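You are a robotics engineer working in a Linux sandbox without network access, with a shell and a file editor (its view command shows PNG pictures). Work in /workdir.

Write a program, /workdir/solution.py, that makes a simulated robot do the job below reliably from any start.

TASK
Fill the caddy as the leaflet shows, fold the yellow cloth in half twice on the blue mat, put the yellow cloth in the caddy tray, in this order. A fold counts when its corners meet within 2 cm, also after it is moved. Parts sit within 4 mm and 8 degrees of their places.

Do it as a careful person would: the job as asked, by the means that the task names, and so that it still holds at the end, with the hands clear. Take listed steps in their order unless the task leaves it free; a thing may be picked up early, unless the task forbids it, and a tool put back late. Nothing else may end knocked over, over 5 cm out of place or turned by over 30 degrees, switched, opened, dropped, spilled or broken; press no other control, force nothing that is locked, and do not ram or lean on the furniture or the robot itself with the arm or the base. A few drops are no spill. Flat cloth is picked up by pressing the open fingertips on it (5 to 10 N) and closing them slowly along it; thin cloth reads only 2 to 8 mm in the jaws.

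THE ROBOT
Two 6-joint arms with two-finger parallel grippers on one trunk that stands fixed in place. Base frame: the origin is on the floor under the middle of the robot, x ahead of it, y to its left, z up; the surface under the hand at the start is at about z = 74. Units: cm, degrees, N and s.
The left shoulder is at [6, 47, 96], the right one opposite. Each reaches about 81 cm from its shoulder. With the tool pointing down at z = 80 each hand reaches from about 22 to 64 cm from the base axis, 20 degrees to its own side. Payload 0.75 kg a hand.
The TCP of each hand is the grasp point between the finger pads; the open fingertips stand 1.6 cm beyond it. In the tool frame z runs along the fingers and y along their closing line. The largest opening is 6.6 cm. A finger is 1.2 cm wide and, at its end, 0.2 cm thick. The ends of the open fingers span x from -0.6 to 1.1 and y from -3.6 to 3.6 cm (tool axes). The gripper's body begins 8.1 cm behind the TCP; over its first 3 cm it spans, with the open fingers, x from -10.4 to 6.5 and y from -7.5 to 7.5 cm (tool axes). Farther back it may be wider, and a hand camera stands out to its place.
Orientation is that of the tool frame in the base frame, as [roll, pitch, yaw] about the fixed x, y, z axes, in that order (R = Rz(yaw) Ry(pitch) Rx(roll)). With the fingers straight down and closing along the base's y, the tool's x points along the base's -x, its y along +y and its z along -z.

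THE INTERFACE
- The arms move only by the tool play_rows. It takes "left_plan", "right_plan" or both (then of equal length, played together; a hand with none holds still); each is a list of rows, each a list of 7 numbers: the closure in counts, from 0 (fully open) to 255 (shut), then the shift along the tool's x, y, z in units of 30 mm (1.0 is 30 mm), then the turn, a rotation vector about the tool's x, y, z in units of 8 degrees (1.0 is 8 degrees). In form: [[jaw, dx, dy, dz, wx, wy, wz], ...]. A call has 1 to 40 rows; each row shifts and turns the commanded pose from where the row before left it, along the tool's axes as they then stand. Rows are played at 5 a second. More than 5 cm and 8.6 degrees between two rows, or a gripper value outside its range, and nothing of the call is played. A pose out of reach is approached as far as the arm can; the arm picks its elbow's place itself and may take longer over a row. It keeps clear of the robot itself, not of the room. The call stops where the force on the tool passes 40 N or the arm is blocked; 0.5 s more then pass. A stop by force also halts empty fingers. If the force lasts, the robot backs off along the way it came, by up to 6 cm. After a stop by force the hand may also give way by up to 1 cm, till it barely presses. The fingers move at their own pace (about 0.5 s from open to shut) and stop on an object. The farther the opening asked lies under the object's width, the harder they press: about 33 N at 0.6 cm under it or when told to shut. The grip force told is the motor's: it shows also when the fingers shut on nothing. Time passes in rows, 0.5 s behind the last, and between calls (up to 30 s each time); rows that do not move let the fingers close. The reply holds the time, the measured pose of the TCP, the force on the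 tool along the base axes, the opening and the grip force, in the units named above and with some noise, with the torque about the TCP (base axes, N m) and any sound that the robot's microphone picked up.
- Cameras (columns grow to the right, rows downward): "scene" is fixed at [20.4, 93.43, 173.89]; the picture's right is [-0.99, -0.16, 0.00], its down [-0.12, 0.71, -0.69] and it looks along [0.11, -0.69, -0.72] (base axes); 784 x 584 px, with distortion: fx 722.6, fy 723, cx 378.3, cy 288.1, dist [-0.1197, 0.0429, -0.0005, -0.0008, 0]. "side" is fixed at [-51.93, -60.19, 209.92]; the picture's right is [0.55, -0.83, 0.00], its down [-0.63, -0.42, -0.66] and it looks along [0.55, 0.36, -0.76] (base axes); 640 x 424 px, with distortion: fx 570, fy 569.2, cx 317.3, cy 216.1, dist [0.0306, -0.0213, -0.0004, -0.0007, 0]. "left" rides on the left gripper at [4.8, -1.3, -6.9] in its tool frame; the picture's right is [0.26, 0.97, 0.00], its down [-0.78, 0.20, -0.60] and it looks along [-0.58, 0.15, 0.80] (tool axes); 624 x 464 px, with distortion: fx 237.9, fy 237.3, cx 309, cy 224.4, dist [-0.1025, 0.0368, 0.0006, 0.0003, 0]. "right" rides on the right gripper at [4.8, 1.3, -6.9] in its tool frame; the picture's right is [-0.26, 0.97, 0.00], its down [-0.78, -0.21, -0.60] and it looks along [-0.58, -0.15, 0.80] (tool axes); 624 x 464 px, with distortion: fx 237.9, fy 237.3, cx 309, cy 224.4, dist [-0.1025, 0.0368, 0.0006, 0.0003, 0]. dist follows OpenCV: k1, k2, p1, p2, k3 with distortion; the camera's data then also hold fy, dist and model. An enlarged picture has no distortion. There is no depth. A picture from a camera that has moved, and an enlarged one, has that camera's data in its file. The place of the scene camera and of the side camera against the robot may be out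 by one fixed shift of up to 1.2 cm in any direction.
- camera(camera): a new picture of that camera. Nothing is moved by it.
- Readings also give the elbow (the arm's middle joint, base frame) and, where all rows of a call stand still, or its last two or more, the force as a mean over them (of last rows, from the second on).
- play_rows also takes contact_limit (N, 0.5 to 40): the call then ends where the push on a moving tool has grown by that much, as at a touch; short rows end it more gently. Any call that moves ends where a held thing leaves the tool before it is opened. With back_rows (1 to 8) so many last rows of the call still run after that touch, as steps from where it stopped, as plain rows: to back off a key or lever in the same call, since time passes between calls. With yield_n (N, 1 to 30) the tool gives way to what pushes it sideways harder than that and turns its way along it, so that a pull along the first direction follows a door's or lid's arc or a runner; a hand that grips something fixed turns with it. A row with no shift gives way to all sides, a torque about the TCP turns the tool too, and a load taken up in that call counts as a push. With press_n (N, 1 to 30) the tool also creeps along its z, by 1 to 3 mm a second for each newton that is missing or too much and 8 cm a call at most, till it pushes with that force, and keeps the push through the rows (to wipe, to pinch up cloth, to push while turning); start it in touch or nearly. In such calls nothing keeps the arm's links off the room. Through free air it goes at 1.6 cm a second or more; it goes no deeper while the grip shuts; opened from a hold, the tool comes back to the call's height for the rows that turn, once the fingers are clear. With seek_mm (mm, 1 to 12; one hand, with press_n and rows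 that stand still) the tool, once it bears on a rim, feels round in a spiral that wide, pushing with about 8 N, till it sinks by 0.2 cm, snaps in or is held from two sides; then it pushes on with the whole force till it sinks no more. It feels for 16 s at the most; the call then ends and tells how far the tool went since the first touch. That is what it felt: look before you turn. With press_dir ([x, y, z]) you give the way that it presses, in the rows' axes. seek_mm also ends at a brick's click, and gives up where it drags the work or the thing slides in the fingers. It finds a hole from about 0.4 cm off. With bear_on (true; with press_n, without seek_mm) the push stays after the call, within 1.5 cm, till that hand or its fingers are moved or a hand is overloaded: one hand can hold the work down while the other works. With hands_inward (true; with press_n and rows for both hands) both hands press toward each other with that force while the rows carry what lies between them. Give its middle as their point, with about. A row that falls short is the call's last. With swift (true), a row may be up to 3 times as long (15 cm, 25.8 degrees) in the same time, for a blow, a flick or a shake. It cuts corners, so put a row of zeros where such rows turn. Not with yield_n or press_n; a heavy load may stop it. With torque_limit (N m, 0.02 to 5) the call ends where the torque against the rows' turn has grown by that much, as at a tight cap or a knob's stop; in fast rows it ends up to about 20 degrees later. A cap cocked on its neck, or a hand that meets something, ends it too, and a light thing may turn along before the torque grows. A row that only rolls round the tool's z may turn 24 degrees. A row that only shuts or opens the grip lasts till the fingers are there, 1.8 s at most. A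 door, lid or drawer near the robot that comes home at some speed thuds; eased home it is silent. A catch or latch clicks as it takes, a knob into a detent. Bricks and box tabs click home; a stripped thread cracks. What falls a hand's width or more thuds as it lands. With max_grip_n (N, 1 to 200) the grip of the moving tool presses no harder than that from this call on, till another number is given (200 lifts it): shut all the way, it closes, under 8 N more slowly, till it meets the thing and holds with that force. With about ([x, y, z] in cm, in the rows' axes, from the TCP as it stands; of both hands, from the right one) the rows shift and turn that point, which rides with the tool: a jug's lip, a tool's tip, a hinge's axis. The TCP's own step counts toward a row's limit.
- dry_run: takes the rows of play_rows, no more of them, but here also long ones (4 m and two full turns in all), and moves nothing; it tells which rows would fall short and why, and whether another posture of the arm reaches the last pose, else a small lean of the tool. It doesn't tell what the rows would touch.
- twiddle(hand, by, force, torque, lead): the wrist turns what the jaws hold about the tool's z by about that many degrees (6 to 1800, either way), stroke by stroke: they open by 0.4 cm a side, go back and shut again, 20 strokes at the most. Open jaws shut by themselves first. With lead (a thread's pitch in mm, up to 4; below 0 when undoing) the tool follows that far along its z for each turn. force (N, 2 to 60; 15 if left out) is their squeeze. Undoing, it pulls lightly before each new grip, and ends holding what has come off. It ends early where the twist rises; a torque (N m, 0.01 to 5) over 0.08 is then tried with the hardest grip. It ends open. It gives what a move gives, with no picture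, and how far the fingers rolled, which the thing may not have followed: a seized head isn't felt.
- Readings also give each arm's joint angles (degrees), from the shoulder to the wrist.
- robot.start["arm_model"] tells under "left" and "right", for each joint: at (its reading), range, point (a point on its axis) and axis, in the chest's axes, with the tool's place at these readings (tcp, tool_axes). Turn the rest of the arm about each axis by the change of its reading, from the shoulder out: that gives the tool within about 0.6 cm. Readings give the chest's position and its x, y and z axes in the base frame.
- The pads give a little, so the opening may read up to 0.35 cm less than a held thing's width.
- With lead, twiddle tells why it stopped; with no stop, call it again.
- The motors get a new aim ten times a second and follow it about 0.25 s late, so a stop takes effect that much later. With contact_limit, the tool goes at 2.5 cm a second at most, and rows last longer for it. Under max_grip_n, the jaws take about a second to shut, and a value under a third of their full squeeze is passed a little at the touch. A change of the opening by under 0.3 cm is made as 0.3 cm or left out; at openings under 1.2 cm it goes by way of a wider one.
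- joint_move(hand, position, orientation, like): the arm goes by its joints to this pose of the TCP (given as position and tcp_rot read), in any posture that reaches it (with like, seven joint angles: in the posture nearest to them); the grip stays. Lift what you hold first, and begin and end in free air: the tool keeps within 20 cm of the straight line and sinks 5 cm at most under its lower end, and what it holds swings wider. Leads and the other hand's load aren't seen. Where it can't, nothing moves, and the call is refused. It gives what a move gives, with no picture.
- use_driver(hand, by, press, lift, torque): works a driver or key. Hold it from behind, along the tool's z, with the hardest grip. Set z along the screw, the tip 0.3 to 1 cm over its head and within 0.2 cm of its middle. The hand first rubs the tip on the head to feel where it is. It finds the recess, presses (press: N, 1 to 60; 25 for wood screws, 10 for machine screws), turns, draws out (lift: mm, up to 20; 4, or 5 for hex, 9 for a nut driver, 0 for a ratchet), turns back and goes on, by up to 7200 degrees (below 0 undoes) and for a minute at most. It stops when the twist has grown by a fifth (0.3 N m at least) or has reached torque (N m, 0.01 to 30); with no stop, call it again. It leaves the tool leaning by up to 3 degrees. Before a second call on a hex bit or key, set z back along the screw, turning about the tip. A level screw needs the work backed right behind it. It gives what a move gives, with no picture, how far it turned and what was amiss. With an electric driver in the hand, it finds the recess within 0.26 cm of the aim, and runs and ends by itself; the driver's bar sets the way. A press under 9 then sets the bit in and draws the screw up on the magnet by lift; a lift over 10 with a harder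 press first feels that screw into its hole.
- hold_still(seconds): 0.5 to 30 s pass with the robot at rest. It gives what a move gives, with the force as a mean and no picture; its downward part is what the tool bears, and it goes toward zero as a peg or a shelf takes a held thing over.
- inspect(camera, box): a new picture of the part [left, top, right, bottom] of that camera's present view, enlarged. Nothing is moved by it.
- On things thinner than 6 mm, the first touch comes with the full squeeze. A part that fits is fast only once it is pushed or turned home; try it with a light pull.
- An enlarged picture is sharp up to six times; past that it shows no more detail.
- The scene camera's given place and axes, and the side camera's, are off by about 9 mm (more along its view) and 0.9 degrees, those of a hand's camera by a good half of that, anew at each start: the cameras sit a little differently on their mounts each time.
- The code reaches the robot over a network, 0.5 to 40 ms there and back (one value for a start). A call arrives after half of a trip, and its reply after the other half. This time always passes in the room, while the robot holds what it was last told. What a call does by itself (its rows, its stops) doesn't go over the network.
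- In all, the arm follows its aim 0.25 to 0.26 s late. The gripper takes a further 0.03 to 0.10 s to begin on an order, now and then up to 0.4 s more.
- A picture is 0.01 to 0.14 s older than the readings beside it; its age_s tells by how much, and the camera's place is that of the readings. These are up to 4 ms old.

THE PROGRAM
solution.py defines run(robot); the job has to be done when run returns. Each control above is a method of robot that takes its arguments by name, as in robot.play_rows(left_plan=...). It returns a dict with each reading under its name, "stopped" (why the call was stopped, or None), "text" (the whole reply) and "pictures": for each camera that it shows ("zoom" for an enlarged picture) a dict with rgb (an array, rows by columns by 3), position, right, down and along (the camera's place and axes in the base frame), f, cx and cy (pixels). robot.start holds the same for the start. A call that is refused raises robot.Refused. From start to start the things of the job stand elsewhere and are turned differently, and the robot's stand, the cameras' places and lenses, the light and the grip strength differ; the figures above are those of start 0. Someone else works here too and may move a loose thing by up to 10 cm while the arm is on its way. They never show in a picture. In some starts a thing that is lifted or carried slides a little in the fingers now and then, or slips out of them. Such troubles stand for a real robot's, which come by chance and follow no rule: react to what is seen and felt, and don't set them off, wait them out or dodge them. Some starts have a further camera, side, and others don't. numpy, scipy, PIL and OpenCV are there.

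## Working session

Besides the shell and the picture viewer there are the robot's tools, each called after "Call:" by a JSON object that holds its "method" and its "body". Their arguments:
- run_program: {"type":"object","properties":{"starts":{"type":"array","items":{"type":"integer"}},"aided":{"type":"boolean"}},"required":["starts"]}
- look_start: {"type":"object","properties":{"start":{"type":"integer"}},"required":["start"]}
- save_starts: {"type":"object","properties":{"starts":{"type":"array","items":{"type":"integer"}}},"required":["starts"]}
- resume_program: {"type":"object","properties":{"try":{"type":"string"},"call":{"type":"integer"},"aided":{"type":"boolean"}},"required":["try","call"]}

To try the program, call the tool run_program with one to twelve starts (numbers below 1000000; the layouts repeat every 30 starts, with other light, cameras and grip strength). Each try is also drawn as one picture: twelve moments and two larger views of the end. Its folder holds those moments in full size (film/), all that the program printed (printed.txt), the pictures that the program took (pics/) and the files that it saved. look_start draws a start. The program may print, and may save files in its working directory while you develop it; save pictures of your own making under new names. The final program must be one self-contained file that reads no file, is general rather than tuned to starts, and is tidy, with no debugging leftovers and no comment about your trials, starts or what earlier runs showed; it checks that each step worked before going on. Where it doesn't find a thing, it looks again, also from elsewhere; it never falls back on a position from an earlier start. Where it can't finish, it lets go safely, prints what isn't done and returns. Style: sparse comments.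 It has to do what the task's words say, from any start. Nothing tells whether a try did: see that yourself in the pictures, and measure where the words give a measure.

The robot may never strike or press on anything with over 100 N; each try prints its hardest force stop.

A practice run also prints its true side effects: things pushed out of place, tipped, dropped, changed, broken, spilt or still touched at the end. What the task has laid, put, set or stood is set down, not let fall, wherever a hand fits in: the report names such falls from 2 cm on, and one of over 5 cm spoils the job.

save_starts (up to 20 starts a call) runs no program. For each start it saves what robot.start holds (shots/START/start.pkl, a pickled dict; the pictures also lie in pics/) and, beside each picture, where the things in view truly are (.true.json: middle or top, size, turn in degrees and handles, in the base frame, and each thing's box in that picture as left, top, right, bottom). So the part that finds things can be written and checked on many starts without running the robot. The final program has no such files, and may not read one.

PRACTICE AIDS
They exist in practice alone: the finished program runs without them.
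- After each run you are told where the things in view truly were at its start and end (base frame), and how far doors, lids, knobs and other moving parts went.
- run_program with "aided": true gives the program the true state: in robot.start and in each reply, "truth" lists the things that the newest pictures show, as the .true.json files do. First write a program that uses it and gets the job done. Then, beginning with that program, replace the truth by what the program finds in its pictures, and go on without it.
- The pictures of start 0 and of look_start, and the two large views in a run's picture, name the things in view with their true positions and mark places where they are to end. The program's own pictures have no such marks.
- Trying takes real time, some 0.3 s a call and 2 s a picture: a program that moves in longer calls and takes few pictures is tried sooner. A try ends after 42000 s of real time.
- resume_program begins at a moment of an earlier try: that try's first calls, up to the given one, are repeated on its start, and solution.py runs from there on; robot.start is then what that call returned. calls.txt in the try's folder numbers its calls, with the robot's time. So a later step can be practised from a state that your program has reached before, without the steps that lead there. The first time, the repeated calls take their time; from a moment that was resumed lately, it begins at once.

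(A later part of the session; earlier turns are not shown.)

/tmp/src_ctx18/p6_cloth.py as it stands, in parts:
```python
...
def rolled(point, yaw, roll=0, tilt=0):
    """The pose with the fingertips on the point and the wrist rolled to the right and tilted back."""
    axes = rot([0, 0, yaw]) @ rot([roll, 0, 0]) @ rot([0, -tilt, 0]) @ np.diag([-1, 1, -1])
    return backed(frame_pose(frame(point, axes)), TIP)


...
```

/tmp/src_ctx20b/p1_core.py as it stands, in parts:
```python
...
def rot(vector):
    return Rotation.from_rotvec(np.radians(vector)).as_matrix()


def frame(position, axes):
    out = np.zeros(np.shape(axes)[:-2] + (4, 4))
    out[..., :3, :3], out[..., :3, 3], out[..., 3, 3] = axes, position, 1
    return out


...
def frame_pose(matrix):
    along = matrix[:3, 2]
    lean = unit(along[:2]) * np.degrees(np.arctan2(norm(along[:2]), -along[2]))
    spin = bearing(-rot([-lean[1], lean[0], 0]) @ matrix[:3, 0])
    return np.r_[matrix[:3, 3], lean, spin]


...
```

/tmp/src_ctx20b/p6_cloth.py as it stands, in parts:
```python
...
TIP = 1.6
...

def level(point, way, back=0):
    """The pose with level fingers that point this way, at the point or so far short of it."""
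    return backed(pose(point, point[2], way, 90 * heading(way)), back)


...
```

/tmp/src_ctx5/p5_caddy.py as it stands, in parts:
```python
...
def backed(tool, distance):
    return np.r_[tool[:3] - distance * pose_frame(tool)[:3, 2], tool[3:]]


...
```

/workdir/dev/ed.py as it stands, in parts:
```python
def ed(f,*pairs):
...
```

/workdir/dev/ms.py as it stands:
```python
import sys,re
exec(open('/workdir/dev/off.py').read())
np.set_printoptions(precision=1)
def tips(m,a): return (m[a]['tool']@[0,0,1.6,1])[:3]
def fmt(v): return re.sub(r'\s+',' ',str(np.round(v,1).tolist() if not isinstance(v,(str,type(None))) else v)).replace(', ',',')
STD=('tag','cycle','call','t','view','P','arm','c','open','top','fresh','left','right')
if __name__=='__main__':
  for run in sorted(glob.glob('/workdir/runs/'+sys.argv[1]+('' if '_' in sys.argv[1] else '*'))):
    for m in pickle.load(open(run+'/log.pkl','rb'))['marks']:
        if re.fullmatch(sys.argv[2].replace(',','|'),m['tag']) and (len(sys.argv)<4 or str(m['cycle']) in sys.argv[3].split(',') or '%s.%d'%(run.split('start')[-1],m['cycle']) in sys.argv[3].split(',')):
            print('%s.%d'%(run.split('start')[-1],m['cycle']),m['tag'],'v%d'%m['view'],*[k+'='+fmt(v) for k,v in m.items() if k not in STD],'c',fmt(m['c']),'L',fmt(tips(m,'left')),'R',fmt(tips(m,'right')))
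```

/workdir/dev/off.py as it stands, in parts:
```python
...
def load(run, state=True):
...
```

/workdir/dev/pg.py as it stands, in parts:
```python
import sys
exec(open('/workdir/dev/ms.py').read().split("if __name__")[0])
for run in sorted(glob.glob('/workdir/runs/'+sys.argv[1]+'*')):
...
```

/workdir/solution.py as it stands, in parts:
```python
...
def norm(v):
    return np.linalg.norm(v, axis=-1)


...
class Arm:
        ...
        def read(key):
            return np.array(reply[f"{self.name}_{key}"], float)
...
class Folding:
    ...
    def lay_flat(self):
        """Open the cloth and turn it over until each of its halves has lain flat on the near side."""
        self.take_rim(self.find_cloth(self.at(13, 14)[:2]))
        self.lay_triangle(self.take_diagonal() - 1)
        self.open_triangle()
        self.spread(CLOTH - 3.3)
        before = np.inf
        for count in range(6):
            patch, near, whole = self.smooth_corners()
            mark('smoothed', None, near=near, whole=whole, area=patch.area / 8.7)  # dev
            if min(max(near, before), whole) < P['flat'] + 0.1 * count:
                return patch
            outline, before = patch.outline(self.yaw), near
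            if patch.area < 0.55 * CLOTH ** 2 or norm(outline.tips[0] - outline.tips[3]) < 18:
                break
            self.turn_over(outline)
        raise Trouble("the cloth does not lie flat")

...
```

Call:
{"method": "run_program", "body": {"starts": [72,74,79,80,81,83,88,89,91,94,96,98], "aided": true}}

```text
start 72: the program ran to its end; ended at 2068 s after 1187 calls; force stops 2, the hardest at 40 N; side effects: none; picture: runs/125_start72/film.png
truly, at the start (base frame, cm): air duster middle [40.7, -8.3, 79.9], turned -96.0 degrees; putty pot middle [39.6, -19.7, 76.8], turned -145.0 degrees; screen spray middle [46.5, -19.8, 79.3], turned -94.0 degrees; swab tube middle [37.3, -2.0, 78.0], turned -70.0 degrees; keyboard brush middle [49.3, -29.1, 77.8], turned 115.0 degrees; yellow cloth middle [55.2, 19.9, 76.4], its own corners [[45.2, 19.6, 75.2], [50.9, 16.1, 74.3], [63.8, 16.0, 74.4], [54.2, 28.5, 74.3]], 22% lying open; blue mat top [48.9, 23.2, 74.2], turned -77.0 degrees; caddy tray top [58.9, -10.4, 74.4], turned -77.0 degrees; caddy middle [61.8, -9.8, 75.5], turned -77.0 degrees
truly, at the end (base frame, cm): air duster middle [40.7, -8.3, 79.9], turned -96.0 degrees; putty pot middle [39.6, -19.7, 76.8], turned -145.0 degrees; screen spray middle [46.5, -19.8, 79.3], turned -94.0 degrees; swab tube middle [17.7, 1.8, 5.9], turned -166.0 degrees; keyboard brush middle [49.3, -29.1, 77.8], turned 115.0 degrees; yellow cloth middle [49.4, 13.7, 74.8], its own corners [[56.2, 29.4, 74.3], [56.6, 3.9, 75.8], [42.5, -3.6, 74.1], [32.9, 24.0, 74.5]], 70% lying open; blue mat top [48.9, 23.2, 74.2], turned -77.0 degrees; caddy tray top [58.9, -10.4, 74.4], turned -77.0 degrees; caddy middle [61.8, -9.8, 75.5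], turned -77.0 degrees
truly, parts that move: white spares box right front ear turns from 90 (shut) to 0 (open) degrees: -0 at the start, -0 to -0 on the way, -0 at the end; white spares box right side turns from 90 (shut) to 0 (open) degrees: 0 at the start, 0 to 0 on the way, 0 at the end; white spares box right lid wing turns from 90 (shut) to 0 (open) degrees: 0 at the start, 0 to 0 on the way, 0 at the end; white spares box wall top turns from 90 (shut) to 0 (open) degrees: -0 at the start, -0 to -0 on the way, -0 at the end; white spares box inner wall turns from 90 (shut) to 0 (open) degrees: 0 at the start, 0 to 0 on the way, 0 at the end; white spares box front wall turns from 90 (shut) to 0 (open) degrees: -0 at the start, -0 to -0 on the way, -0 at the end; white spares box back wall turns from 90 (shut) to 0 (open) degrees: -0 at the start, -0 to -0 on the way, -0 at the end; white spares box right back ear turns from 90 (shut) to 0 (open) degrees: 0 at the start, 0 to 0 on the way, 0 at the end
File "solution.py", line 1157, in fill
    self.draw_caddy()
    ~~~~~~~~~~~~~~~^^
  File "solution.py", line 1142, in draw_caddy
    options = [rolled(placed(caddy, [u, v, TABLE + 0.9]), caddy[2] + yaw, 0, tilt) for tilt in (0, 20, -20)
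               ^^^^^^
NameError: name 'rolled' is not defined

t 2067.3 5072

start 74: the program ran to its end; ended at 932 s after 561 calls; force stops 0; side effects: screen cloth is still touched; picture: runs/125_start74/film.png
truly, at the start (base frame, cm): air duster middle [30.4, -9.6, 79.9], turned -81.0 degrees; putty pot middle [26.7, -3.1, 76.8], turned -28.0 degrees; screen spray middle [29.3, -28.3, 79.3], turned -131.0 degrees; swab tube middle [27.0, -22.2, 78.0], turned -55.0 degrees; keyboard brush middle [32.9, -21.9, 77.8], turned 143.0 degrees; yellow cloth middle [37.7, 17.6, 76.0], its own corners [[26.7, 17.3, 74.7], [31.1, 14.4, 74.3], [45.2, 9.0, 74.4], [41.8, 31.8, 74.4]], 32% lying open; blue mat top [38.1, 21.4, 74.2], turned -79.0 degrees; caddy tray top [46.7, -12.5, 74.4], turned -79.0 degrees; caddy middle [49.6, -12.0, 75.5], turned -79.0 degrees
truly, at the end (base frame, cm): air duster middle [57.7, -2.9, 80.3], turned -79.0 degrees; putty pot middle [58.6, -8.2, 77.2], turned -68.0 degrees; screen spray middle [59.3, -13.0, 79.7], turned -138.0 degrees; swab tube middle [60.0, -17.2, 78.4], turned -35.0 degrees; keyboard brush middle [60.5, -21.0, 78.2], turned 172.0 degrees; yellow cloth middle [5.1, 3.4, 83.6], its own corners [[19.5, -3.8, 82.4], [16.7, -0.1, 83.8], [-9.8, -3.3, 83.4], [-9.4, -3.3, 84.3]], 51% lying open; blue mat top [38.1, 21.4, 74.2], turned -79.0 degrees; caddy tray top [45.8, -13.6, 74.4], turned -81.0 degrees; caddy middle [48.8, -13.1, 75.5], turned -81.0 degrees
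truly, parts that move: white spares box right front ear turns from 90 (shut) to 0 (open) degrees: -0 at the start, -0 to -0 on the way, -0 at the end; white spares box right side turns from 90 (shut) to 0 (open) degrees: 0 at the start, 0 to 0 on the way, 0 at the end; white spares box inner wall turns from 90 (shut) to 0 (open) degrees: 0 at the start, 0 to 0 on the way, 0 at the end; white spares box right lid wing turns from 90 (shut) to 0 (open) degrees: 0 at the start, 0 to 0 on the way, 0 at the end; white spares box back wall turns from 90 (shut) to 0 (open) degrees: -0 at the start, -0 to -0 on the way, -0 at the end; white spares box front wall turns from 90 (shut) to 0 (open) degrees: -0 at the start, -0 to -0 on the way, -0 at the end; white spares box right back ear turns from 90 (shut) to 0 (open) degrees: 0 at the start, 0 to 0 on the way, 0 at the end; white spares box wall top turns from 90 (shut) to 0 (open) degrees: -0 at the start, -0 to -0 on the way, -0 at the end
t 928.7 1642

start 79: the program ran to its end; ended at 1913 s after 1076 calls; force stops 0; side effects: none; picture: runs/125_start79/film.png
truly, at the start (base frame, cm): air duster middle [46.7, -25.0, 79.9], turned 103.0 degrees; putty pot middle [41.8, -10.4, 76.8], turned 51.0 degrees; screen spray middle [43.7, -31.7, 79.3], turned 7.0 degrees; swab tube middle [35.2, -10.0, 78.0], turned 130.0 degrees; keyboard brush middle [57.4, -30.9, 77.8], turned -156.0 degrees; yellow cloth middle [56.0, 23.4, 76.4], its own corners [[46.8, 25.6, 75.9], [49.8, 22.4, 74.5], [61.0, 13.8, 74.3], [55.2, 33.3, 74.3]], 23% lying open; blue mat top [49.1, 19.9, 74.2], turned -77.0 degrees; caddy tray top [58.8, -13.8, 74.4], turned -77.0 degrees; caddy middle [61.7, -13.1, 75.5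], turned -77.0 degrees
truly, at the end (base frame, cm): air duster middle [46.7, -25.0, 79.9], turned 103.0 degrees; putty pot middle [41.8, -10.4, 76.8], turned 51.0 degrees; screen spray middle [43.7, -31.7, 79.3], turned 7.0 degrees; swab tube middle [35.2, -10.0, 78.1], turned 130.0 degrees; keyboard brush middle [57.4, -30.9, 77.8], turned -156.0 degrees; yellow cloth middle [49.6, 18.4, 74.6], its own corners [[37.0, 34.0, 74.6], [35.6, 4.7, 75.2], [57.5, 4.2, 74.5], [59.8, 28.6, 74.4]], 82% lying open; blue mat top [49.1, 19.9, 74.2], turned -77.0 degrees; caddy tray top [58.8, -13.8, 74.4], turned -77.0 degrees; paste carton middle [48.0, 54.5, 75.1], turned 7.0 degrees; fan carton middle [36.4, 51.4, 75.2], turned -70.0 degrees; leaflet middle [87.7, 4.7, 87.3], turned -72.0 degrees; white spares box right back ear middle [48.8, 63.1, 74.1], turned to 0.0 degrees (shut 90.0, open 0.0); white spares box right lid wing middle [57.7, 66.1, 74.1], turned to 0.0 degrees (shut 90.0, open 0.0); white spares box right side middle [39.5, 61.0, 74.1], turned to 0.0 degrees (shut 90.0, open 0.0); caddy middle [61.7, -13.1, 75.5], turned -77.0 degrees
truly, parts that move: white spares box right front ear turns from 90 (shut) to 0 (open) degrees: -0 at the start, -0 to -0 on the way, -0 at the end; white spares box right side turns from 90 (shut) to 0 (open) degrees: 0 at the start, 0 to 0 on the way, 0 at the end; white spares box right lid wing turns from 90 (shut) to 0 (open) degrees: 0 at the start, 0 to 0 on the way, 0 at the end; white spares box wall top turns from 90 (shut) to 0 (open) degrees: -0 at the start, -0 to -0 on the way, -0 at the end; white spares box front wall turns from 90 (shut) to 0 (open) degrees: -0 at the start, -0 to -0 on the way, -0 at the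 end; white spares box inner wall turns from 90 (shut) to 0 (open) degrees: 0 at the start, 0 to 0 on the way, 0 at the end; white spares box back wall turns from 90 (shut) to 0 (open) degrees: -0 at the start, -0 to -0 on the way, -0 at the end; white spares box right back ear turns from 90 (shut) to 0 (open) degrees: 0 at the start, 0 to 0 on the way, 0 at the end
File "solution.py", line 1157, in fill
    self.draw_caddy()
    ~~~~~~~~~~~~~~~^^
  File "solution.py", line 1142, in draw_caddy
    options = [rolled(placed(caddy, [u, v, TABLE + 0.9]), caddy[2] + yaw, 0, tilt) for tilt in (0, 20, -20)
               ^^^^^^
NameError: name 'rolled' is not defined

t 1912.6 4728

start 80: the program ran to its end; ended at 2042 s after 1271 calls; force stops 1, the hardest at 42 N; side effects: none; picture: runs/125_start80/film.png
truly, at the start (base frame, cm): air duster middle [35.7, -24.6, 79.9], turned -168.0 degrees; putty pot middle [32.3, -34.0, 76.8], turned 2.0 degrees; screen spray middle [33.6, -47.2, 79.3], turned -149.0 degrees; swab tube middle [34.5, -18.5, 78.0], turned 20.0 degrees; keyboard brush middle [31.8, -42.0, 77.8], turned -128.0 degrees; yellow cloth middle [49.1, 0.5, 76.3], its own corners [[39.1, -1.0, 74.9], [44.5, -3.0, 74.3], [57.3, -6.6, 74.3], [45.6, 6.9, 75.6]], 22% lying open; blue mat top [46.2, 3.7, 74.2], turned -86.0 degrees; caddy tray top [50.5, -31.1, 74.4], turned -86.0 degrees; caddy middle [53.5, -30.9, 75.5], turned -86.0 degrees; fan carton middle [38.5, 36.8, 75.2], turned -79.0 degrees
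truly, at the end (base frame, cm): air duster middle [62.8, -22.9, 80.3], turned 156.0 degrees; putty pot middle [63.2, -28.4, 77.2], turned 69.0 degrees; screen spray middle [63.4, -33.2, 79.7], turned -25.0 degrees; swab tube middle [63.6, -37.6, 78.4], turned 62.0 degrees; keyboard brush middle [63.7, -41.4, 78.2], turned -21.0 degrees; yellow cloth middle [49.0, 12.1, 74.7], its own corners [[53.7, -9.3, 74.3], [57.3, 18.3, 74.3], [34.8, 27.6, 74.9], [60.7, 17.7, 74.3]], 52% lying open; blue mat top [46.2, 3.7, 74.2], turned -86.0 degrees; caddy tray top [49.8, -32.2, 74.4], turned -87.0 degrees; caddy middle [52.8, -32.1, 75.5], turned -87.0 degrees; paste carton middle [50.4, 38.0, 75.1], turned -2.0 degrees; fan carton middle [38.5, 36.8, 75.2], turned -79.0 degrees; white spares box right side middle [43.0, 45.8, 74.1], turned to 0.0 degrees (shut 90.0, open 0.0); white spares box right back ear middle [52.5, 46.4, 74.1], turned to 0.0 degrees (shut 90.0, open 0.0); white spares box right front ear middle [33.3, 45.1, 74.1], turned to -0.0 degrees (shut 90.0, open 0.0)
truly, parts that move: white spares box right front ear turns from 90 (shut) to 0 (open) degrees: -0 at the start, -0 to -0 on the way, -0 at the end; white spares box right side turns from 90 (shut) to 0 (open) degrees: 0 at the start, 0 to 0 on the way, 0 at the end; white spares box right back ear turns from 90 (shut) to 0 (open) degrees: 0 at the start, 0 to 0 on the way, 0 at the end; white spares box right lid wing turns from 90 (shut) to 0 (open) degrees: 0 at the start, 0 to 0 on the way, 0 at the end; white spares box front wall turns from 90 (shut) to 0 (open) degrees: -0 at the start, -0 to -0 on the way, -0 at the end; white spares box wall top turns from 90 (shut) to 0 (open) degrees: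 -0 at the start, -0 to -0 on the way, -0 at the end; white spares box inner wall turns from 90 (shut) to 0 (open) degrees: 0 at the start, 0 to 0 on the way, 0 at the end; white spares box back wall turns from 90 (shut) to 0 (open) degrees: -0 at the start, -0 to -0 on the way, -0 at the end
t 2041.4 4715

start 81: the program ran to its end; ended at 1941 s after 1241 calls; force stops 0; side effects: screen cloth is still touched; picture: runs/125_start81/film.png
truly, at the start (base frame, cm): air duster middle [29.9, -1.8, 79.9], turned 139.0 degrees; putty pot middle [30.7, -13.2, 76.8], turned -93.0 degrees; screen spray middle [38.4, -19.9, 79.3], turned -67.0 degrees; swab tube middle [30.4, -19.0, 78.0], turned 112.0 degrees; keyboard brush middle [26.1, -8.2, 77.8], turned 67.0 degrees; yellow cloth middle [39.9, 32.0, 76.0], its own corners [[29.1, 28.3, 74.8], [35.2, 28.1, 74.3], [47.2, 24.7, 74.3], [39.9, 38.9, 77.2]], 29% lying open; blue mat top [42.4, 31.0, 74.2], turned -87.0 degrees; caddy tray top [46.4, -3.9, 74.4], turned -87.0 degrees; caddy middle [49.4, -3.7, 75.5], turned -87.0 degrees; leaflet middle [79.8, 14.9, 87.3], turned -88.0 degrees
truly, at the end (base frame, cm): air duster middle [58.4, 4.9, 80.3], turned 167.0 degrees; putty pot middle [58.5, -0.5, 77.2], turned -110.0 degrees; screen spray middle [59.0, -5.1, 79.7], turned -92.0 degrees; swab tube middle [59.1, -9.5, 78.4], turned 126.0 degrees; keyboard brush middle [59.2, -13.4, 78.2], turned 15.0 degrees; yellow cloth middle [6.1, 4.4, 83.3], its own corners [[-7.0, -5.5, 83.4], [19.9, -0.8, 80.0], [18.5, -0.3, 80.5], [-8.8, -1.6, 83.7]], 52% lying open; blue mat top [42.4, 31.0, 74.2], turned -87.0 degrees; caddy tray top [45.4, -4.3, 74.4], turned -87.0 degrees;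 caddy middle [48.4, -4.2, 75.5], turned -87.0 degrees
truly, parts that move: white spares box right front ear turns from 90 (shut) to 0 (open) degrees: -0 at the start, -0 to -0 on the way, -0 at the end; white spares box right side turns from 90 (shut) to 0 (open) degrees: 0 at the start, 0 to 0 on the way, 0 at the end; white spares box right lid wing turns from 90 (shut) to 0 (open) degrees: 0 at the start, 0 to 0 on the way, 0 at the end; white spares box right back ear turns from 90 (shut) to 0 (open) degrees: 0 at the start, 0 to 0 on the way, 0 at the end; white spares box inner wall turns from 90 (shut) to 0 (open) degrees: 0 at the start, 0 to 0 on the way, 0 at the end; white spares box wall top turns from 90 (shut) to 0 (open) degrees: -0 at the start, -0 to -0 on the way, -0 at the end; white spares box front wall turns from 90 (shut) to 0 (open) degrees: -0 at the start, -0 to -0 on the way, -0 at the end
t 1941.1 4565

start 83: the program ran to its end; ended at 2167 s after 1287 calls; force stops 1, the hardest at 42 N; side effects: none; picture: runs/125_start83/film.png
truly, at the start (base frame, cm): air duster middle [30.3, -11.2, 79.9], turned 129.0 degrees; putty pot middle [30.6, -30.8, 76.8], turned 172.0 degrees; screen spray middle [34.1, -36.9, 79.3], turned -57.0 degrees; swab tube middle [23.8, -13.3, 78.0], turned 5.0 degrees; keyboard brush middle [30.5, -21.3, 77.8], turned 1.0 degrees; yellow cloth middle [45.4, 8.2, 76.4], its own corners [[37.2, 12.5, 77.4], [40.2, 7.2, 74.3], [52.4, -0.6, 74.3], [43.5, 14.7, 74.3]], 20% lying open; blue mat top [39.5, 12.9, 74.2], turned -80.0 degrees; caddy tray top [47.4, -21.2, 74.4], turned -80.0 degrees; caddy middle [50.4, -20.7, 75.5], turned -80.0 degrees; leaflet middle [76.9, 7.5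, 87.3], turned -94.0 degrees
truly, at the end (base frame, cm): air duster middle [59.3, -12.2, 80.3], turned 114.0 degrees; putty pot middle [60.1, -17.7, 77.2], turned -94.0 degrees; screen spray middle [60.7, -22.3, 79.7], turned -7.0 degrees; swab tube middle [61.4, -26.6, 78.4], turned 91.0 degrees; keyboard brush middle [61.9, -30.3, 78.2], turned 51.0 degrees; yellow cloth middle [50.2, 16.9, 74.9], its own corners [[56.2, -2.8, 76.2], [52.1, 20.2, 74.3], [37.9, 33.2, 74.3], [58.7, 23.1, 74.1]], 45% lying open; blue mat top [39.5, 12.9, 74.2], turned -80.0 degrees; caddy tray top [47.2, -22.7, 74.4], turned -82.0 degrees; caddy middle [50.2, -22.3, 75.5], turned -82.0 degrees; leaflet middle [76.9, 7.5, 87.3], turned -94.0 degrees; paste carton middle [40.1, 47.5, 75.1], turned 4.0 degrees
truly, parts that move: white spares box right front ear turns from 90 (shut) to 0 (open) degrees: -0 at the start, -0 to -0 on the way, -0 at the end; white spares box right side turns from 90 (shut) to 0 (open) degrees: 0 at the start, 0 to 0 on the way, 0 at the end; white spares box right lid wing turns from 90 (shut) to 0 (open) degrees: 0 at the start, 0 to 0 on the way, 0 at the end; white spares box right back ear turns from 90 (shut) to 0 (open) degrees: 0 at the start, 0 to 0 on the way, 0 at the end; white spares box front wall turns from 90 (shut) to 0 (open) degrees: -0 at the start, -0 to -0 on the way, -0 at the end; white spares box wall top turns from 90 (shut) to 0 (open) degrees: -0 at the start, -0 to -0 on the way, -0 at the end; white spares box inner wall turns from 90 (shut) to 0 (open) degrees: 0 at the start, 0 to 0 on the way, 0 at the end; white spares box back wall turns from 90 (shut) to 0 (open) degrees: -0 at the start, -0 to -0 on the way, -0 at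 the end
t 2166.6 4822

start 88: the program ran to its end; ended at 1725 s after 1043 calls; force stops 0; side effects: none; picture: runs/125_start88/film.png
truly, at the start (base frame, cm): air duster middle [40.6, 4.6, 79.9], turned 163.0 degrees; putty pot middle [31.5, -14.0, 76.8], turned 180.0 degrees; screen spray middle [37.8, -17.7, 79.3], turned 122.0 degrees; swab tube middle [35.3, 0.0, 78.0], turned -108.0 degrees; keyboard brush middle [40.1, -6.1, 77.8], turned -96.0 degrees; yellow cloth middle [61.2, 35.5, 76.1], its own corners [[50.3, 36.9, 75.3], [54.7, 33.0, 74.3], [67.8, 27.2, 74.3], [67.8, 46.5, 77.9]], 28% lying open; blue mat top [59.4, 29.0, 74.2], turned -101.0 degrees; caddy tray top [54.7, -5.7, 74.4], turned -101.0 degrees; caddy middle [57.6, -6.3, 75.5], turned -101.0 degrees
truly, at the end (base frame, cm): air duster middle [40.9, 4.6, 79.9], turned 161.0 degrees; putty pot middle [31.5, -14.0, 76.8], turned 180.0 degrees; screen spray middle [37.8, -17.7, 79.3], turned 122.0 degrees; swab tube middle [35.3, 0.0, 78.1], turned -108.0 degrees; keyboard brush middle [40.1, -6.1, 77.8], turned -96.0 degrees; yellow cloth middle [48.5, 16.4, 75.1], its own corners [[31.4, 16.6, 75.7], [55.9, 26.2, 74.3], [38.8, 20.7, 74.3], [58.1, 22.8, 76.3]], 34% lying open; blue mat top [59.4, 29.0, 74.2], turned -101.0 degrees; caddy tray top [54.7, -5.7, 74.4], turned -101.0 degrees; caddy middle [57.6, -6.3, 75.5], turned -101.0 degrees; blue staff t-shirt middle [42.3, -65.1, 76.4], its own corners (two of the hem, then the upper outer ends) [[43.4, -42.1, 74.2], [48.1, -60.7, 74.1], [47.4, -81.0, 74.1], [51.9, -51.0, 74.8]], the middle of its top edge [48.9, -80.3, 74.2], 25% lying open
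truly, parts that move: white spares box right front ear turns from 90 (shut) to 0 (open) degrees: -0 at the start, -0 to -0 on the way, -0 at the end; white spares box right side turns from 90 (shut) to 0 (open) degrees: 0 at the start, 0 to 0 on the way, 0 at the end; white spares box right back ear turns from 90 (shut) to 0 (open) degrees: 0 at the start, 0 to 0 on the way, 0 at the end; white spares box right lid wing turns from 90 (shut) to 0 (open) degrees: 0 at the start, 0 to 0 on the way, 0 at the end; white spares box inner wall turns from 90 (shut) to 0 (open) degrees: 0 at the start, 0 to 0 on the way, 0 at the end; white spares box back wall turns from 90 (shut) to 0 (open) degrees: -0 at the start, -0 to -0 on the way, -0 at the end; white spares box wall top turns from 90 (shut) to 0 (open) degrees: -0 at the start, -0 to -0 on the way, -0 at the end
File "solution.py", line 1157, in fill
    self.draw_caddy()
    ~~~~~~~~~~~~~~~^^
  File "solution.py", line 1142, in draw_caddy
    options = [rolled(placed(caddy, [u, v, TABLE + 0.9]), caddy[2] + yaw, 0, tilt) for tilt in (0, 20, -20)
               ^^^^^^
NameError: name 'rolled' is not defined

t 1725.1 4550

start 89: the program ran to its end; ended at 1219 s after 713 calls; force stops 0; side effects: screen cloth is still touched; picture: runs/125_start89/film.png
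truly, at the start (base frame, cm): air duster middle [28.9, -9.0, 79.9], turned -76.0 degrees; putty pot middle [31.5, -18.4, 76.8], turned 123.0 degrees; screen spray middle [34.2, -28.0, 79.3], turned -165.0 degrees; swab tube middle [24.1, -13.1, 78.0], turned -136.0 degrees; keyboard brush middle [42.9, -28.9, 77.8], turned -133.0 degrees; yellow cloth middle [41.2, 26.8, 76.4], its own corners [[31.8, 26.5, 74.4], [37.7, 25.1, 74.3], [49.1, 18.6, 74.3], [37.8, 37.9, 74.3]], 20% lying open; blue mat top [35.2, 23.2, 74.2], turned -77.0 degrees; caddy tray top [45.3, -10.4, 74.4], turned -77.0 degrees; caddy middle [48.2, -9.7, 75.5], turned -77.0 degrees; leaflet middle [73.4, 13.4, 87.3], turned -68.0 degrees
truly, at the end (base frame, cm): air duster middle [55.7, -0.1, 80.3], turned -31.0 degrees; putty pot middle [56.9, -5.3, 77.2], turned 1.0 degrees; screen spray middle [58.0, -10.2, 79.7], turned -142.0 degrees; swab tube middle [58.8, -14.3, 78.4], turned 142.0 degrees; keyboard brush middle [59.8, -17.9, 78.2], turned -80.0 degrees; yellow cloth middle [6.2, 5.3, 83.6], its own corners [[17.6, 5.1, 80.1], [19.5, -0.6, 80.1], [-7.5, -3.9, 83.6], [-4.5, 12.0, 83.4]], 48% lying open; blue mat top [35.2, 23.2, 74.2], turned -77.0 degrees; caddy tray top [44.5, -11.4, 74.4], turned -78.0 degrees; caddy middle [47.5, -10.8, 75.5], turned -78.0 degrees
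truly, parts that move: white spares box right front ear turns from 90 (shut) to 0 (open) degrees: -0 at the start, -0 to -0 on the way, -0 at the end; white spares box right side turns from 90 (shut) to 0 (open) degrees: 0 at the start, 0 to 0 on the way, 0 at the end; white spares box right back ear turns from 90 (shut) to 0 (open) degrees: 0 at the start, 0 to 0 on the way, 0 at the end; white spares box front wall turns from 90 (shut) to 0 (open) degrees: -0 at the start, -0 to -0 on the way, -0 at the end; white spares box wall top turns from 90 (shut) to 0 (open) degrees: -0 at the start, -0 to -0 on the way, -0 at the end; white spares box inner wall turns from 90 (shut) to 0 (open) degrees: 0 at the start, 0 to 0 on the way, 0 at the end; white spares box right lid wing turns from 90 (shut) to 0 (open) degrees: 0 at the start, 0 to 0 on the way, 0 at the end; white spares box back wall turns from 90 (shut) to 0 (open) degrees: -0 at the start, -0 to -0 on the way, -0 at the end
t 1214.9 2548

start 91: the program ran to its end; ended at 1793 s after 976 calls; force stops 1, the hardest at 40 N; side effects: none; picture: runs/125_start91/film.png
truly, at the start (base frame, cm): air duster middle [43.4, -20.6, 79.9], turned -82.0 degrees; putty pot middle [45.1, -33.1, 76.8], turned -88.0 degrees; screen spray middle [52.8, -33.4, 79.3], turned 40.0 degrees; swab tube middle [39.1, -12.0, 78.0], turned -59.0 degrees; keyboard brush middle [43.0, -28.3, 77.8], turned 9.0 degrees; yellow cloth middle [47.4, 23.9, 76.2], its own corners [[37.0, 26.2, 75.0], [43.4, 20.8, 74.3], [56.2, 17.1, 74.4], [48.9, 34.7, 74.3]], 23% lying open; blue mat top [48.1, 17.8, 74.2], turned -76.0 degrees; caddy tray top [58.6, -15.7, 74.4], turned -76.0 degrees
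truly, at the end (base frame, cm): air duster middle [43.4, -20.6, 79.9], turned -82.0 degrees; putty pot middle [45.1, -33.1, 76.8], turned -88.0 degrees; screen spray middle [52.8, -33.4, 79.3], turned 40.0 degrees; swab tube middle [39.1, -12.0, 78.0], turned -59.0 degrees; keyboard brush middle [43.0, -28.3, 77.8], turned 9.0 degrees; yellow cloth middle [47.4, 16.5, 75.0], its own corners [[59.9, 1.9, 74.3], [38.9, 4.1, 74.7], [39.0, 29.7, 74.4], [59.0, 30.8, 74.3]], 67% lying open; blue mat top [48.1, 17.8, 74.2], turned -76.0 degrees; caddy tray top [58.6, -15.7, 74.4], turned -76.0 degrees; caddy middle [61.5, -14.9, 75.5], turned -76.0 degrees; paste carton middle [46.0, 52.3, 75.1], turned 8.0 degrees; fan carton middle [34.5, 48.9, 75.2], turned -69.0 degrees
truly, parts that move: white spares box right front ear turns from 90 (shut) to 0 (open) degrees: -0 at the start, -0 to -0 on the way, -0 at the end; white spares box right side turns from 90 (shut) to 0 (open) degrees: 0 at the start, 0 to 0 on the way, 0 at the end; white spares box right lid wing turns from 90 (shut) to 0 (open) degrees: 0 at the start, 0 to 0 on the way, 0 at the end; white spares box right back ear turns from 90 (shut) to 0 (open) degrees: 0 at the start, 0 to 0 on the way, 0 at the end; white spares box front wall turns from 90 (shut) to 0 (open) degrees: -0 at the start, -0 to -0 on the way, -0 at the end; white spares box wall top turns from 90 (shut) to 0 (open) degrees: -0 at the start, -0 to -0 on the way, -0 at the end; white spares box inner wall turns from 90 (shut) to 0 (open) degrees: 0 at the start, 0 to 0 on the way, 0 at the end; white spares box back wall turns from 90 (shut) to 0 (open) degrees: -0 at the start, -0 to -0 on the way, -0 at the end
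File "solution.py", line 1157, in fill
    self.draw_caddy()
    ~~~~~~~~~~~~~~~^^
  File "solution.py", line 1142, in draw_caddy
    options = [rolled(placed(caddy, [u, v, TABLE + 0.9]), caddy[2] + yaw, 0, tilt) for tilt in (0, 20, -20)
               ^^^^^^
NameError: name 'rolled' is not defined

t 1792.8 4364

start 94: the program ran to its end; ended at 2127 s after 1264 calls; force stops 0; side effects: none; picture: runs/125_start94/film.png
truly, at the start (base frame, cm): air duster middle [30.9, 6.4, 79.9], turned -169.0 degrees; putty pot middle [33.5, -8.3, 76.8], turned -43.0 degrees; screen spray middle [32.1, -14.6, 79.3], turned -85.0 degrees; swab tube middle [24.3, 12.5, 78.0], turned -15.0 degrees; keyboard brush middle [29.7, -1.9, 77.8], turned 179.0 degrees; yellow cloth middle [47.7, 37.2, 76.3], its own corners [[36.9, 38.8, 75.5], [40.6, 37.3, 74.3], [51.1, 27.3, 74.3], [47.4, 45.8, 75.0]], 25% lying open; blue mat top [40.6, 37.5, 74.2], turned -82.0 degrees; caddy tray top [47.7, 3.1, 74.4], turned -82.0 degrees; caddy middle [50.7, 3.6, 75.5], turned -82.0 degrees
truly, at the end (base frame, cm): air duster middle [58.7, 14.2, 80.3], turned -142.0 degrees; putty pot middle [59.4, 9.0, 77.2], turned 55.0 degrees; screen spray middle [60.4, 4.1, 79.7], turned -66.0 degrees; swab tube middle [61.1, -0.1, 78.4], turned -92.0 degrees; keyboard brush middle [61.8, -3.9, 78.2], turned 154.0 degrees; yellow cloth middle [41.8, 27.5, 74.8], its own corners [[47.1, 39.3, 74.6], [31.1, 44.2, 74.7], [26.0, 15.3, 74.3], [46.7, 12.1, 75.5]], 79% lying open; blue mat top [40.6, 37.5, 74.2], turned -82.0 degrees; caddy tray top [46.9, 3.4, 74.4], turned -80.0 degrees; leaflet middle [79.0, 13.8, 87.3], turned -75.0 degrees; caddy middle [49.9, 3.9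, 75.5], turned -80.0 degrees; paste carton middle [42.1, 72.0, 75.1], turned 2.0 degrees; fan carton middle [30.3, 69.8, 75.2], turned -75.0 degrees; blue staff t-shirt middle [55.8, -57.0, 76.4], its own corners (two of the hem, then the upper outer ends) [[49.2, -35.0, 74.2], [59.7, -50.9, 74.1], [65.8, -70.4, 74.1], [60.1, -40.5, 74.8]], the middle of its top edge [67.0, -69.2, 74.2], 25% lying open
truly, parts that move: white spares box right front ear turns from 90 (shut) to 0 (open) degrees: -0 at the start, -0 to -0 on the way, -0 at the end; white spares box right side turns from 90 (shut) to 0 (open) degrees: 0 at the start, 0 to 0 on the way, 0 at the end; white spares box right lid wing turns from 90 (shut) to 0 (open) degrees: 0 at the start, 0 to 0 on the way, 0 at the end; white spares box right back ear turns from 90 (shut) to 0 (open) degrees: 0 at the start, 0 to 0 on the way, 0 at the end; white spares box inner wall turns from 90 (shut) to 0 (open) degrees: 0 at the start, 0 to 0 on the way, 0 at the end; white spares box wall top turns from 90 (shut) to 0 (open) degrees: -0 at the start, -0 to -0 on the way, -0 at the end; white spares box front wall turns from 90 (shut) to 0 (open) degrees: -0 at the start, -0 to -0 on the way, -0 at the end
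t 2127.5 4728

start 96: the program ran to its end; ended at 2383 s after 1386 calls; force stops 0; side effects: none; picture: runs/125_start96/film.png
truly, at the start (base frame, cm): air duster middle [31.4, 1.4, 79.9], turned -31.0 degrees; putty pot middle [34.0, -15.3, 76.8], turned -171.0 degrees; screen spray middle [36.0, -21.6, 79.3], turned 27.0 degrees; swab tube middle [30.2, -9.0, 78.0], turned -1.0 degrees; keyboard brush middle [35.0, -4.8, 77.8], turned 59.0 degrees; yellow cloth middle [45.2, 31.4, 76.4], its own corners [[35.2, 30.7, 75.1], [40.5, 28.3, 74.3], [52.5, 22.4, 74.3], [43.4, 40.6, 74.3]], 22% lying open; blue mat top [39.3, 29.8, 74.2], turned -76.0 degrees; caddy tray top [50.0, -3.6, 74.4], turned -76.0 degrees; caddy middle [52.9, -2.9, 75.5], turned -76.0 degrees
truly, at the end (base frame, cm): air duster middle [59.8, 6.9, 80.3], turned -7.0 degrees; putty pot middle [61.0, 1.7, 77.2], turned -151.0 degrees; screen spray middle [61.9, -3.2, 79.7], turned -1.0 degrees; swab tube middle [62.8, -7.4, 78.4], turned -18.0 degrees; keyboard brush middle [63.6, -11.1, 78.2], turned 89.0 degrees; yellow cloth middle [42.6, 25.2, 74.6], its own corners [[30.5, 41.8, 74.3], [31.3, 15.1, 74.3], [50.9, 9.2, 74.4], [49.5, 37.2, 74.7]], 79% lying open; blue mat top [39.3, 29.8, 74.2], turned -76.0 degrees; caddy tray top [48.5, -4.3, 74.4], turned -78.0 degrees; leaflet middle [80.7, 15.6, 87.3], turned -73.0 degrees; paste carton middle [37.2, 64.3, 75.1], turned 8.0 degrees; caddy middle [51.4, -3.7, 75.5], turned -78.0 degrees; fan carton middle [25.7, 60.9, 75.2], turned -69.0 degrees; white spares box right back ear middle [37.7, 72.9, 74.1], turned to 0.0 degrees (shut 90.0, open 0.0); white spares box right lid wing middle [46.6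, 76.2, 74.1], turned to 0.0 degrees (shut 90.0, open 0.0)
truly, parts that move: white spares box right front ear turns from 90 (shut) to 0 (open) degrees: -0 at the start, -0 to -0 on the way, -0 at the end; white spares box right side turns from 90 (shut) to 0 (open) degrees: 0 at the start, 0 to 0 on the way, 0 at the end; white spares box right lid wing turns from 90 (shut) to 0 (open) degrees: 0 at the start, 0 to 0 on the way, 0 at the end; white spares box right back ear turns from 90 (shut) to 0 (open) degrees: 0 at the start, 0 to 0 on the way, 0 at the end; white spares box wall top turns from 90 (shut) to 0 (open) degrees: -0 at the start, -0 to -0 on the way, -0 at the end; white spares box inner wall turns from 90 (shut) to 0 (open) degrees: 0 at the start, 0 to 0 on the way, 0 at the end; white spares box front wall turns from 90 (shut) to 0 (open) degrees: -0 at the start, -0 to -0 on the way, -0 at the end; white spares box back wall turns from 90 (shut) to 0 (open) degrees: -0 at the start, -0 to -0 on the way, -0 at the end
t 2383.3 5414

start 98: the program ran to its end; ended at 2282 s after 1378 calls; force stops 1, the hardest at 41 N; side effects: none; picture: runs/125_start98/film.png
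truly, at the start (base frame, cm): air duster middle [28.9, 11.2, 79.9], turned -105.0 degrees; putty pot middle [24.7, -6.8, 76.8], turned -75.0 degrees; screen spray middle [31.2, -12.2, 79.3], turned -167.0 degrees; swab tube middle [28.7, 5.0, 78.0], turned -26.0 degrees; keyboard brush middle [26.8, 0.4, 77.8], turned -142.0 degrees; yellow cloth middle [45.0, 35.7, 76.0], its own corners [[33.6, 37.0, 74.7], [38.2, 33.6, 74.3], [49.9, 26.6, 74.3], [51.3, 46.8, 77.8]], 29% lying open; blue mat top [46.5, 36.4, 74.2], turned -100.0 degrees; caddy tray top [42.3, 1.6, 74.4], turned -100.0 degrees; caddy middle [45.3, 1.0, 75.5], turned -100.0 degrees
truly, at the end (base frame, cm): air duster middle [56.6, 6.5, 80.3], turned -92.0 degrees; putty pot middle [55.6, 1.2, 77.2], turned -177.0 degrees; screen spray middle [54.5, -3.5, 79.7], turned 179.0 degrees; swab tube middle [53.8, -7.7, 78.4], turned -44.0 degrees; keyboard brush middle [52.9, -11.5, 78.2], turned -41.0 degrees; yellow cloth middle [45.3, 27.8, 74.8], its own corners [[27.9, 19.7, 74.4], [43.0, 41.7, 74.3], [50.9, 38.1, 74.5], [47.9, 13.3, 75.6]], 69% lying open; blue mat top [46.5, 36.4, 74.2], turned -100.0 degrees; caddy tray top [41.8, 0.7, 74.4], turned -102.0 degrees; leaflet middle [79.3, 19.6, 87.3], turned -90.0 degrees; paste carton middle [58.9, 68.7, 75.1], turned -16.0 degrees; blue staff t-shirt middle [30.9, -58.0, 76.4], its own corners (two of the hem, then the upper outer ends) [[31.6, -35.0, 74.2], [36.5, -53.5, 74.1], [36.1, -73.9, 74.1], [40.2, -43.8, 74.8]], the middle of its top edge [37.6, -73.1, 74.2], 25% lying open; fan carton middle [47.0, 70.3, 75.2], turned -93.0 degrees; caddy middle [44.7, 0.1, 75.5], turned -102.0 degrees; white spares box right back ear middle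 [63.0, 76.3, 74.1], turned to 0.0 degrees (shut 90.0, open 0.0); white spares box right side middle [53.6, 78.0, 74.1], turned to 0.0 degrees (shut 90.0, open 0.0)
truly, parts that move: white spares box right front ear turns from 90 (shut) to 0 (open) degrees: -0 at the start, -0 to -0 on the way, -0 at the end; white spares box right side turns from 90 (shut) to 0 (open) degrees: 0 at the start, 0 to 0 on the way, 0 at the end; white spares box right lid wing turns from 90 (shut) to 0 (open) degrees: 0 at the start, 0 to 0 on the way, 0 at the end; white spares box right back ear turns from 90 (shut) to 0 (open) degrees: 0 at the start, 0 to 0 on the way, 0 at the end; white spares box inner wall turns from 90 (shut) to 0 (open) degrees: 0 at the start, 0 to 0 on the way, 0 at the end; white spares box wall top turns from 90 (shut) to 0 (open) degrees: -0 at the start, -0 to -0 on the way, -0 at the end; white spares box front wall turns from 90 (shut) to 0 (open) degrees: -0 at the start, -0 to -0 on the way, -0 at the end
t 2281.9 5021
```

```bash
cd /workdir; grep -h -A4 "^def rolled" /tmp/src_ctx1*/*.py runs/090_start6*/solution.py dev/*.txt 2>/dev/null | head -6; cat dev/lint.py | head -30; cat > dev/cc.py <<'E'
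import sys
exec(open('/workdir/dev/ms.py').read().split("if __name__")[0])
def pairs(c):
    return min(([norm(c[a]-c[b]),norm(c[d]-c[e])] if (c[a,0]+c[b,0]-c[a,1]-c[b,1]>c[d,0]+c[e,0]-c[d,1]-c[e,1]) else [norm(c[d]-c[e]),norm(c[a]-c[b])] for a,b,d,e in ((0,1,2,3),(0,3,1,2))),key=max)
def spread(c): return norm(c[:,None]-c).max()
def runs(g):
    for run in sorted(sum((glob.glob('/workdir/runs/'+x+('' if '_' in x else '*')) for x in g.split(',')),[])):
        yield run.split('start')[-1],pickle.load(open(run+'/log.pkl','rb'))['marks']
if __name__=='__main__':
  for n,ms in runs(sys.argv[1]):
    for cy in sorted({m['cycle'] for m in ms}):
        s=''
        for m in ms:
            if m['cycle']!=cy: continue
            t=m['tag']
            if t=='caught': s+='c'
            if t=='paged': s+='p'
            if t=='smoothed': s+=' %d/%.1f'%(m['area'],m['near'])
            if t in('lay1','strip'): s+=' %s(%.1f %.1f)'%(t[0].upper(),*pairs(m['c']))
            if t in('square','stored'): s+=' %s%.1f'%('Q' if t=='square' else 'T',spread(m['c']))
            if t=='fail': s+=' !'+m['why'].replace('the ','')[-34:].replace('\n',' ')
        if s: print('%s.%d'%(n,cy),s)
E
python3 dev/cc.py 125
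```

```text
def rolled(point, yaw, roll=0, tilt=0):
    """The pose with the fingertips on the point and the wrist rolled to the right and tilted back."""
    axes = rot([0, 0, yaw]) @ rot([roll, 0, 0]) @ rot([0, -tilt, 0]) @ np.diag([-1, 1, -1])
    return backed(frame_pose(frame(point, axes)), TIP)

--
import ast,sys,builtins
# undefined global names and unused top-level definitions
src=open('/workdir/solution.py').read(); t=ast.parse(src); defined=set(dir(builtins)); used=[]
for n in ast.walk(t):
    if isinstance(n,(ast.FunctionDef,ast.ClassDef)): defined.add(n.name)
    elif isinstance(n,ast.Name): (used.append(n.id) if isinstance(n.ctx,ast.Load) else defined.add(n.id))
    elif isinstance(n,ast.arg): defined.add(n.arg)
    elif isinstance(n,ast.alias): defined.add(n.asname or n.name)
    elif isinstance(n,ast.ExceptHandler): defined.add(n.name)
    elif isinstance(n,ast.Attribute): used.append('.'+n.attr)
print('undefined',{u for u in used if u[0]!='.'}-defined)
print('unused',[n.name for n in ast.walk(t) if isinstance(n,(ast.FunctionDef,ast.ClassDef)) and n.name not in used and '.'+n.name not in used and n.name[:2]!='__'])
72.1 cccp !a move was stopped
72.2 ccp 38/1654.3 !cloth does not lie flat
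72.3 ccp !a move was stopped
72.4 ccp 81/4.1 83/0.8 77/5.0 !a hand does not get hold of cloth
72.5 ccp 57/4.8 67/5.6 79/1.4 80/2.2 80/0.7 82/2.0 !cloth does not lie flat
72.6 ccccc !cloth does not hang open
72.7 ccp 79/3.0 76/2.5 63/10.1 76/1.9 70/9.2 73/1.6 !right hand does not reach cloth
74.1 ccccp 76/4.8 59/3.7 77/0.7 85/1.3 81/0.7 L(4.9 1.2) S(4.8 1.0) !a move was stopped
74.2  !left hand does not reach cloth
74.3  !left hand does not reach cloth
74.4  !left hand does not reach cloth
74.5  !left hand does not reach cloth
79.1 cccp 86/0.9 87/0.6 L(0.3 1.1) S(0.3 1.0) Q2.4 Q2.4 T2.8
79.2 cccp !left hand does not hold cloth
79.3 cccp 90/0.7 87/0.6 L(2.4 1.1) S(2.7 1.3) Q8.4 Q8.4 T3.5 !cloth does not lie folded in tray
79.4 cccp 36/13.8 !cloth does not lie flat
79.5 ccp 68/2.2 78/3.6 80/0.6 82/3.3 78/1.9 81/3.4 !cloth does not lie flat
80.1 ccp !left hand does not hold cloth
80.2 ccp 57/8.1 !left hand does not hold cloth
80.3 cccp 33/11.9 !cloth does not lie flat
80.4 ccp !left hand does not hold cloth
80.5 ccccc !cloth does not hang open
80.6 ccp 69/5.1 !a move was stopped
80.7 ccp 71/3.0 79/1.1 81/5.1 83/0.8 85/2.0 85/0.7 !cloth does not lie flat
80.8 cccp 50/1264.1 !cloth does not lie flat
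81.1 ccp 55/4.5 80/0.9 84/0.8 L(2.0 3.9) S(1.7 4.4) !a move was stopped
81.2  !a move was stopped
81.3  !a hand does not get hold of cloth
81.4  !left hand does not reach cloth
81.5  !a hand does not get hold of cloth
81.6  !a hand does not get hold of cloth
81.7  !left hand does not reach cloth
81.8  !a move was stopped
81.9  !a hand does not get hold of cloth
81.10  !left hand does not reach cloth
81.11  !a hand does not get hold of cloth
81.12  !a hand does not get hold of cloth
81.13  !left hand does not reach cloth
81.14  !a hand does not get hold of cloth
81.15  !a hand does not get hold of cloth
81.16  !left hand does not reach cloth
81.17  !left hand does not reach cloth
81.18  !a hand does not get hold of cloth
81.19  !a hand does not get hold of cloth
81.20  !left hand does not reach cloth
81.21  !a move was stopped
81.22  !a hand does not get hold of cloth
81.23  !left hand does not reach cloth
81.24  !a hand does not get hold of cloth
81.25  !a hand does not get hold of cloth
81.26  !left hand does not reach cloth
81.27  !a hand does not get hold of cloth
81.28  !a hand does not get hold of cloth
81.29  !left hand does not reach cloth
81.30  !a hand does not get hold of cloth
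81.31  !a hand does not get hold of cloth
81.32  !left hand does not reach cloth
81.33  !a hand does not get hold of cloth
81.34  !a hand does not get hold of cloth
81.35  !left hand does not reach cloth
81.36  !a hand does not get hold of cloth
83.1 ccp 85/2.9 71/4.2 87/0.7 87/0.5 L(0.4 1.1) S(0.6 0.5) Q3.7 Q3.8 T3.2 !cloth does not lie folded in tray
83.2 ccp 80/0.7 82/1.2 87/0.6 L(0.6 0.6) S(1.4 0.3) Q1.4 Q1.4 T1.6
83.3 ccp 64/7.7 !a move was stopped
83.4 ccp 74/2.7 82/1.2 84/1.9 87/0.8 86/1.9 87/0.7 !cloth does not lie flat
83.5 ccp 44/19.0 !cloth does not lie flat
88.1 ccp 73/7.2 58/6.7 !right hand does not reach cloth
88.2 cccc !no corner trails behind
88.3 ccccc !cloth does not hang open
88.4 ccccc !cloth does not hang open
88.5 ccccc !no corner trails behind
88.6 ccp 69/4.3 !right hand does not reach cloth
88.7 cc !no corner trails behind
88.8 cccp 56/12.5 !cloth does not lie flat
88.9 cc !no corner trails behind
88.10 cc !no corner trails behind
89.1 ccp 74/6.3 64/6.4 76/1.1 79/1.2 !right hand does not hold cloth
89.2 ccp 82/4.6 73/0.9 77/0.6 L(6.0 13.1) S(6.1 16.2) !a move was stopped
89.3  !a move was stopped
89.4  !left hand does not reach cloth
89.5  !left hand does not reach cloth
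89.6  !left hand does not reach cloth
91.1 cccp 85/4.9 83/0.7 85/2.2 87/0.5 85/1.4 88/0.4 L(0.3 0.6) S(0.3 0.2) Q1.4 Q1.4 T1.9
91.2 ccp 62/4.2 77/0.8 83/0.6 L(0.5 0.6) S(1.4 0.6) Q1.6 Q1.6 T1.9
91.3 ccp 91/1.9 81/0.8 82/0.6 !a move was stopped
91.4 ccp 65/7.3 !cloth does not lie flat
94.1 ccp 59/9.2 !cloth does not lie flat
94.2 ccp 46/16.0 !cloth does not lie flat
94.3 ccp 45/19.6 !cloth does not lie flat
94.4 ccp 56/11.3 !cloth does not lie flat
94.5 ccp !left hand does not hold cloth
94.6 ccccp !left hand does not hold cloth
94.7 c !cloth's lowest corner was not seen
94.8 cccc !cloth's lowest corner was not seen
94.9 ccp 62/3.5 77/4.8 71/2.2 73/3.6 80/0.6 76/3.5 !cloth does not lie flat
96.1 ccccp 72/8.0 !right hand does not reach cloth
96.2 ccp 59/7.7 !cloth does not lie flat
96.3 ccp 67/6.9 58/10.2 !cloth does not lie flat
96.4 ccp 34/23.4 !cloth does not lie flat
96.5 cccp 77/9.0 81/1.5 83/2.9 75/0.6 63/5.6 64/5.5 !cloth does not lie flat
96.6 cccp 68/6.8 !right hand does not reach cloth
96.7 cccp 84/6.5 81/0.7 84/5.3 82/0.7 83/5.3 82/0.5 !cloth does not lie flat
98.1 ccp 70/6.9 64/4.6 69/3.9 59/13.8 !right hand does not reach cloth
98.2 ccp 61/6.0 !right hand does not reach cloth
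98.3 ccp 73/7.0 !right hand does not reach cloth
98.4 cccp 38/23.3 !cloth does not lie flat
98.5 ccp 54/11.4 !cloth does not lie flat
98.6 ccccc !no corner trails behind
98.7 ccp 68/7.3 58/12.3 57/5.8 66/2.2 78/1.1 63/2.1 !cloth does not lie flat
```

```bash
cd /workdir && cat > /tmp/e.py <<'E'
import sys; sys.path.insert(0,'/workdir/dev')
from ed import ed
ed('src/p6_cloth.py','def level(point','''def rolled(point, yaw, tilt):
    """The pose with the fingertips on the point and the wrist tilted back."""
    return backed(frame_pose(frame(point, rot([0, 0, yaw]) @ rot([0, -tilt, 0]) @ np.diag([-1, 1, -1]))), TIP)


def level(point''')
E
grep -n "rolled" -B8 -A12 src/p5_caddy.py; echo 'python3 dev/lint.py | grep undefined | grep -v "set()"' >> dev/mk.sh; echo true >> dev/mk.sh; python3 dev/tg.py 125 smoothed 6 72.5,79.5,80.7,83.4,96.7,94.9
```

```text
225-            self.let_go(item, arm, self.places[item], 1.5)
226-
227-    def draw_caddy(self):
228-        """Draw the caddy a little nearer if a well is at the end of the arms' reach."""
229-        arm, caddy, well = self.right, self.table.caddy, self.table.well(ITEMS[0]).foot
230-        if min(norm(well - hand.shoulder * [1, 1, 0] - FLOOR * UP) for hand in (self.left, arm)) < 75.8:
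231-            return
232-        way = -min(norm(well[:2] - arm.shoulder[:2]) - 74.8, 3.4) * arm.outward(well)
233:        options = [rolled(placed(caddy, [u, v, TABLE + 0.9]), caddy[2] + yaw, 0, tilt) for tilt in (0, 20, -20)
234-                   for u, v, yaw in ((8, -13.1, 180), (11.7, -9, 90), (5, -13.1, 180), (11.7, -5, 90), (2, -13.1, 180))]
235-        tool = max(options, key=lambda t: arm.reaches(t) * min(
236-            1, *(self.table.room(arm, shifted(t, w, 2 * norm(w) / norm(way)), hand_points(2.8)) for w in (0 * way, way))))
237-        park(self.left)
238-        arm.opening = 2.8
239-        travel(arm, shifted(tool, z=3))
240-        arm.settle(tool, 0.3, 3, height=0.25)
241-        arm.jaws(0, rows=3)
242-        mark('wall', arm, gap=arm.gap, way=way, tool=tool)  # dev
243-        arm.move(shifted(arm.pose, way), step=0.4, wait=1)
244-        arm.jaws(2.0)
245-        arm.move(shifted(arm.pose, z=6), step=2)
36
```

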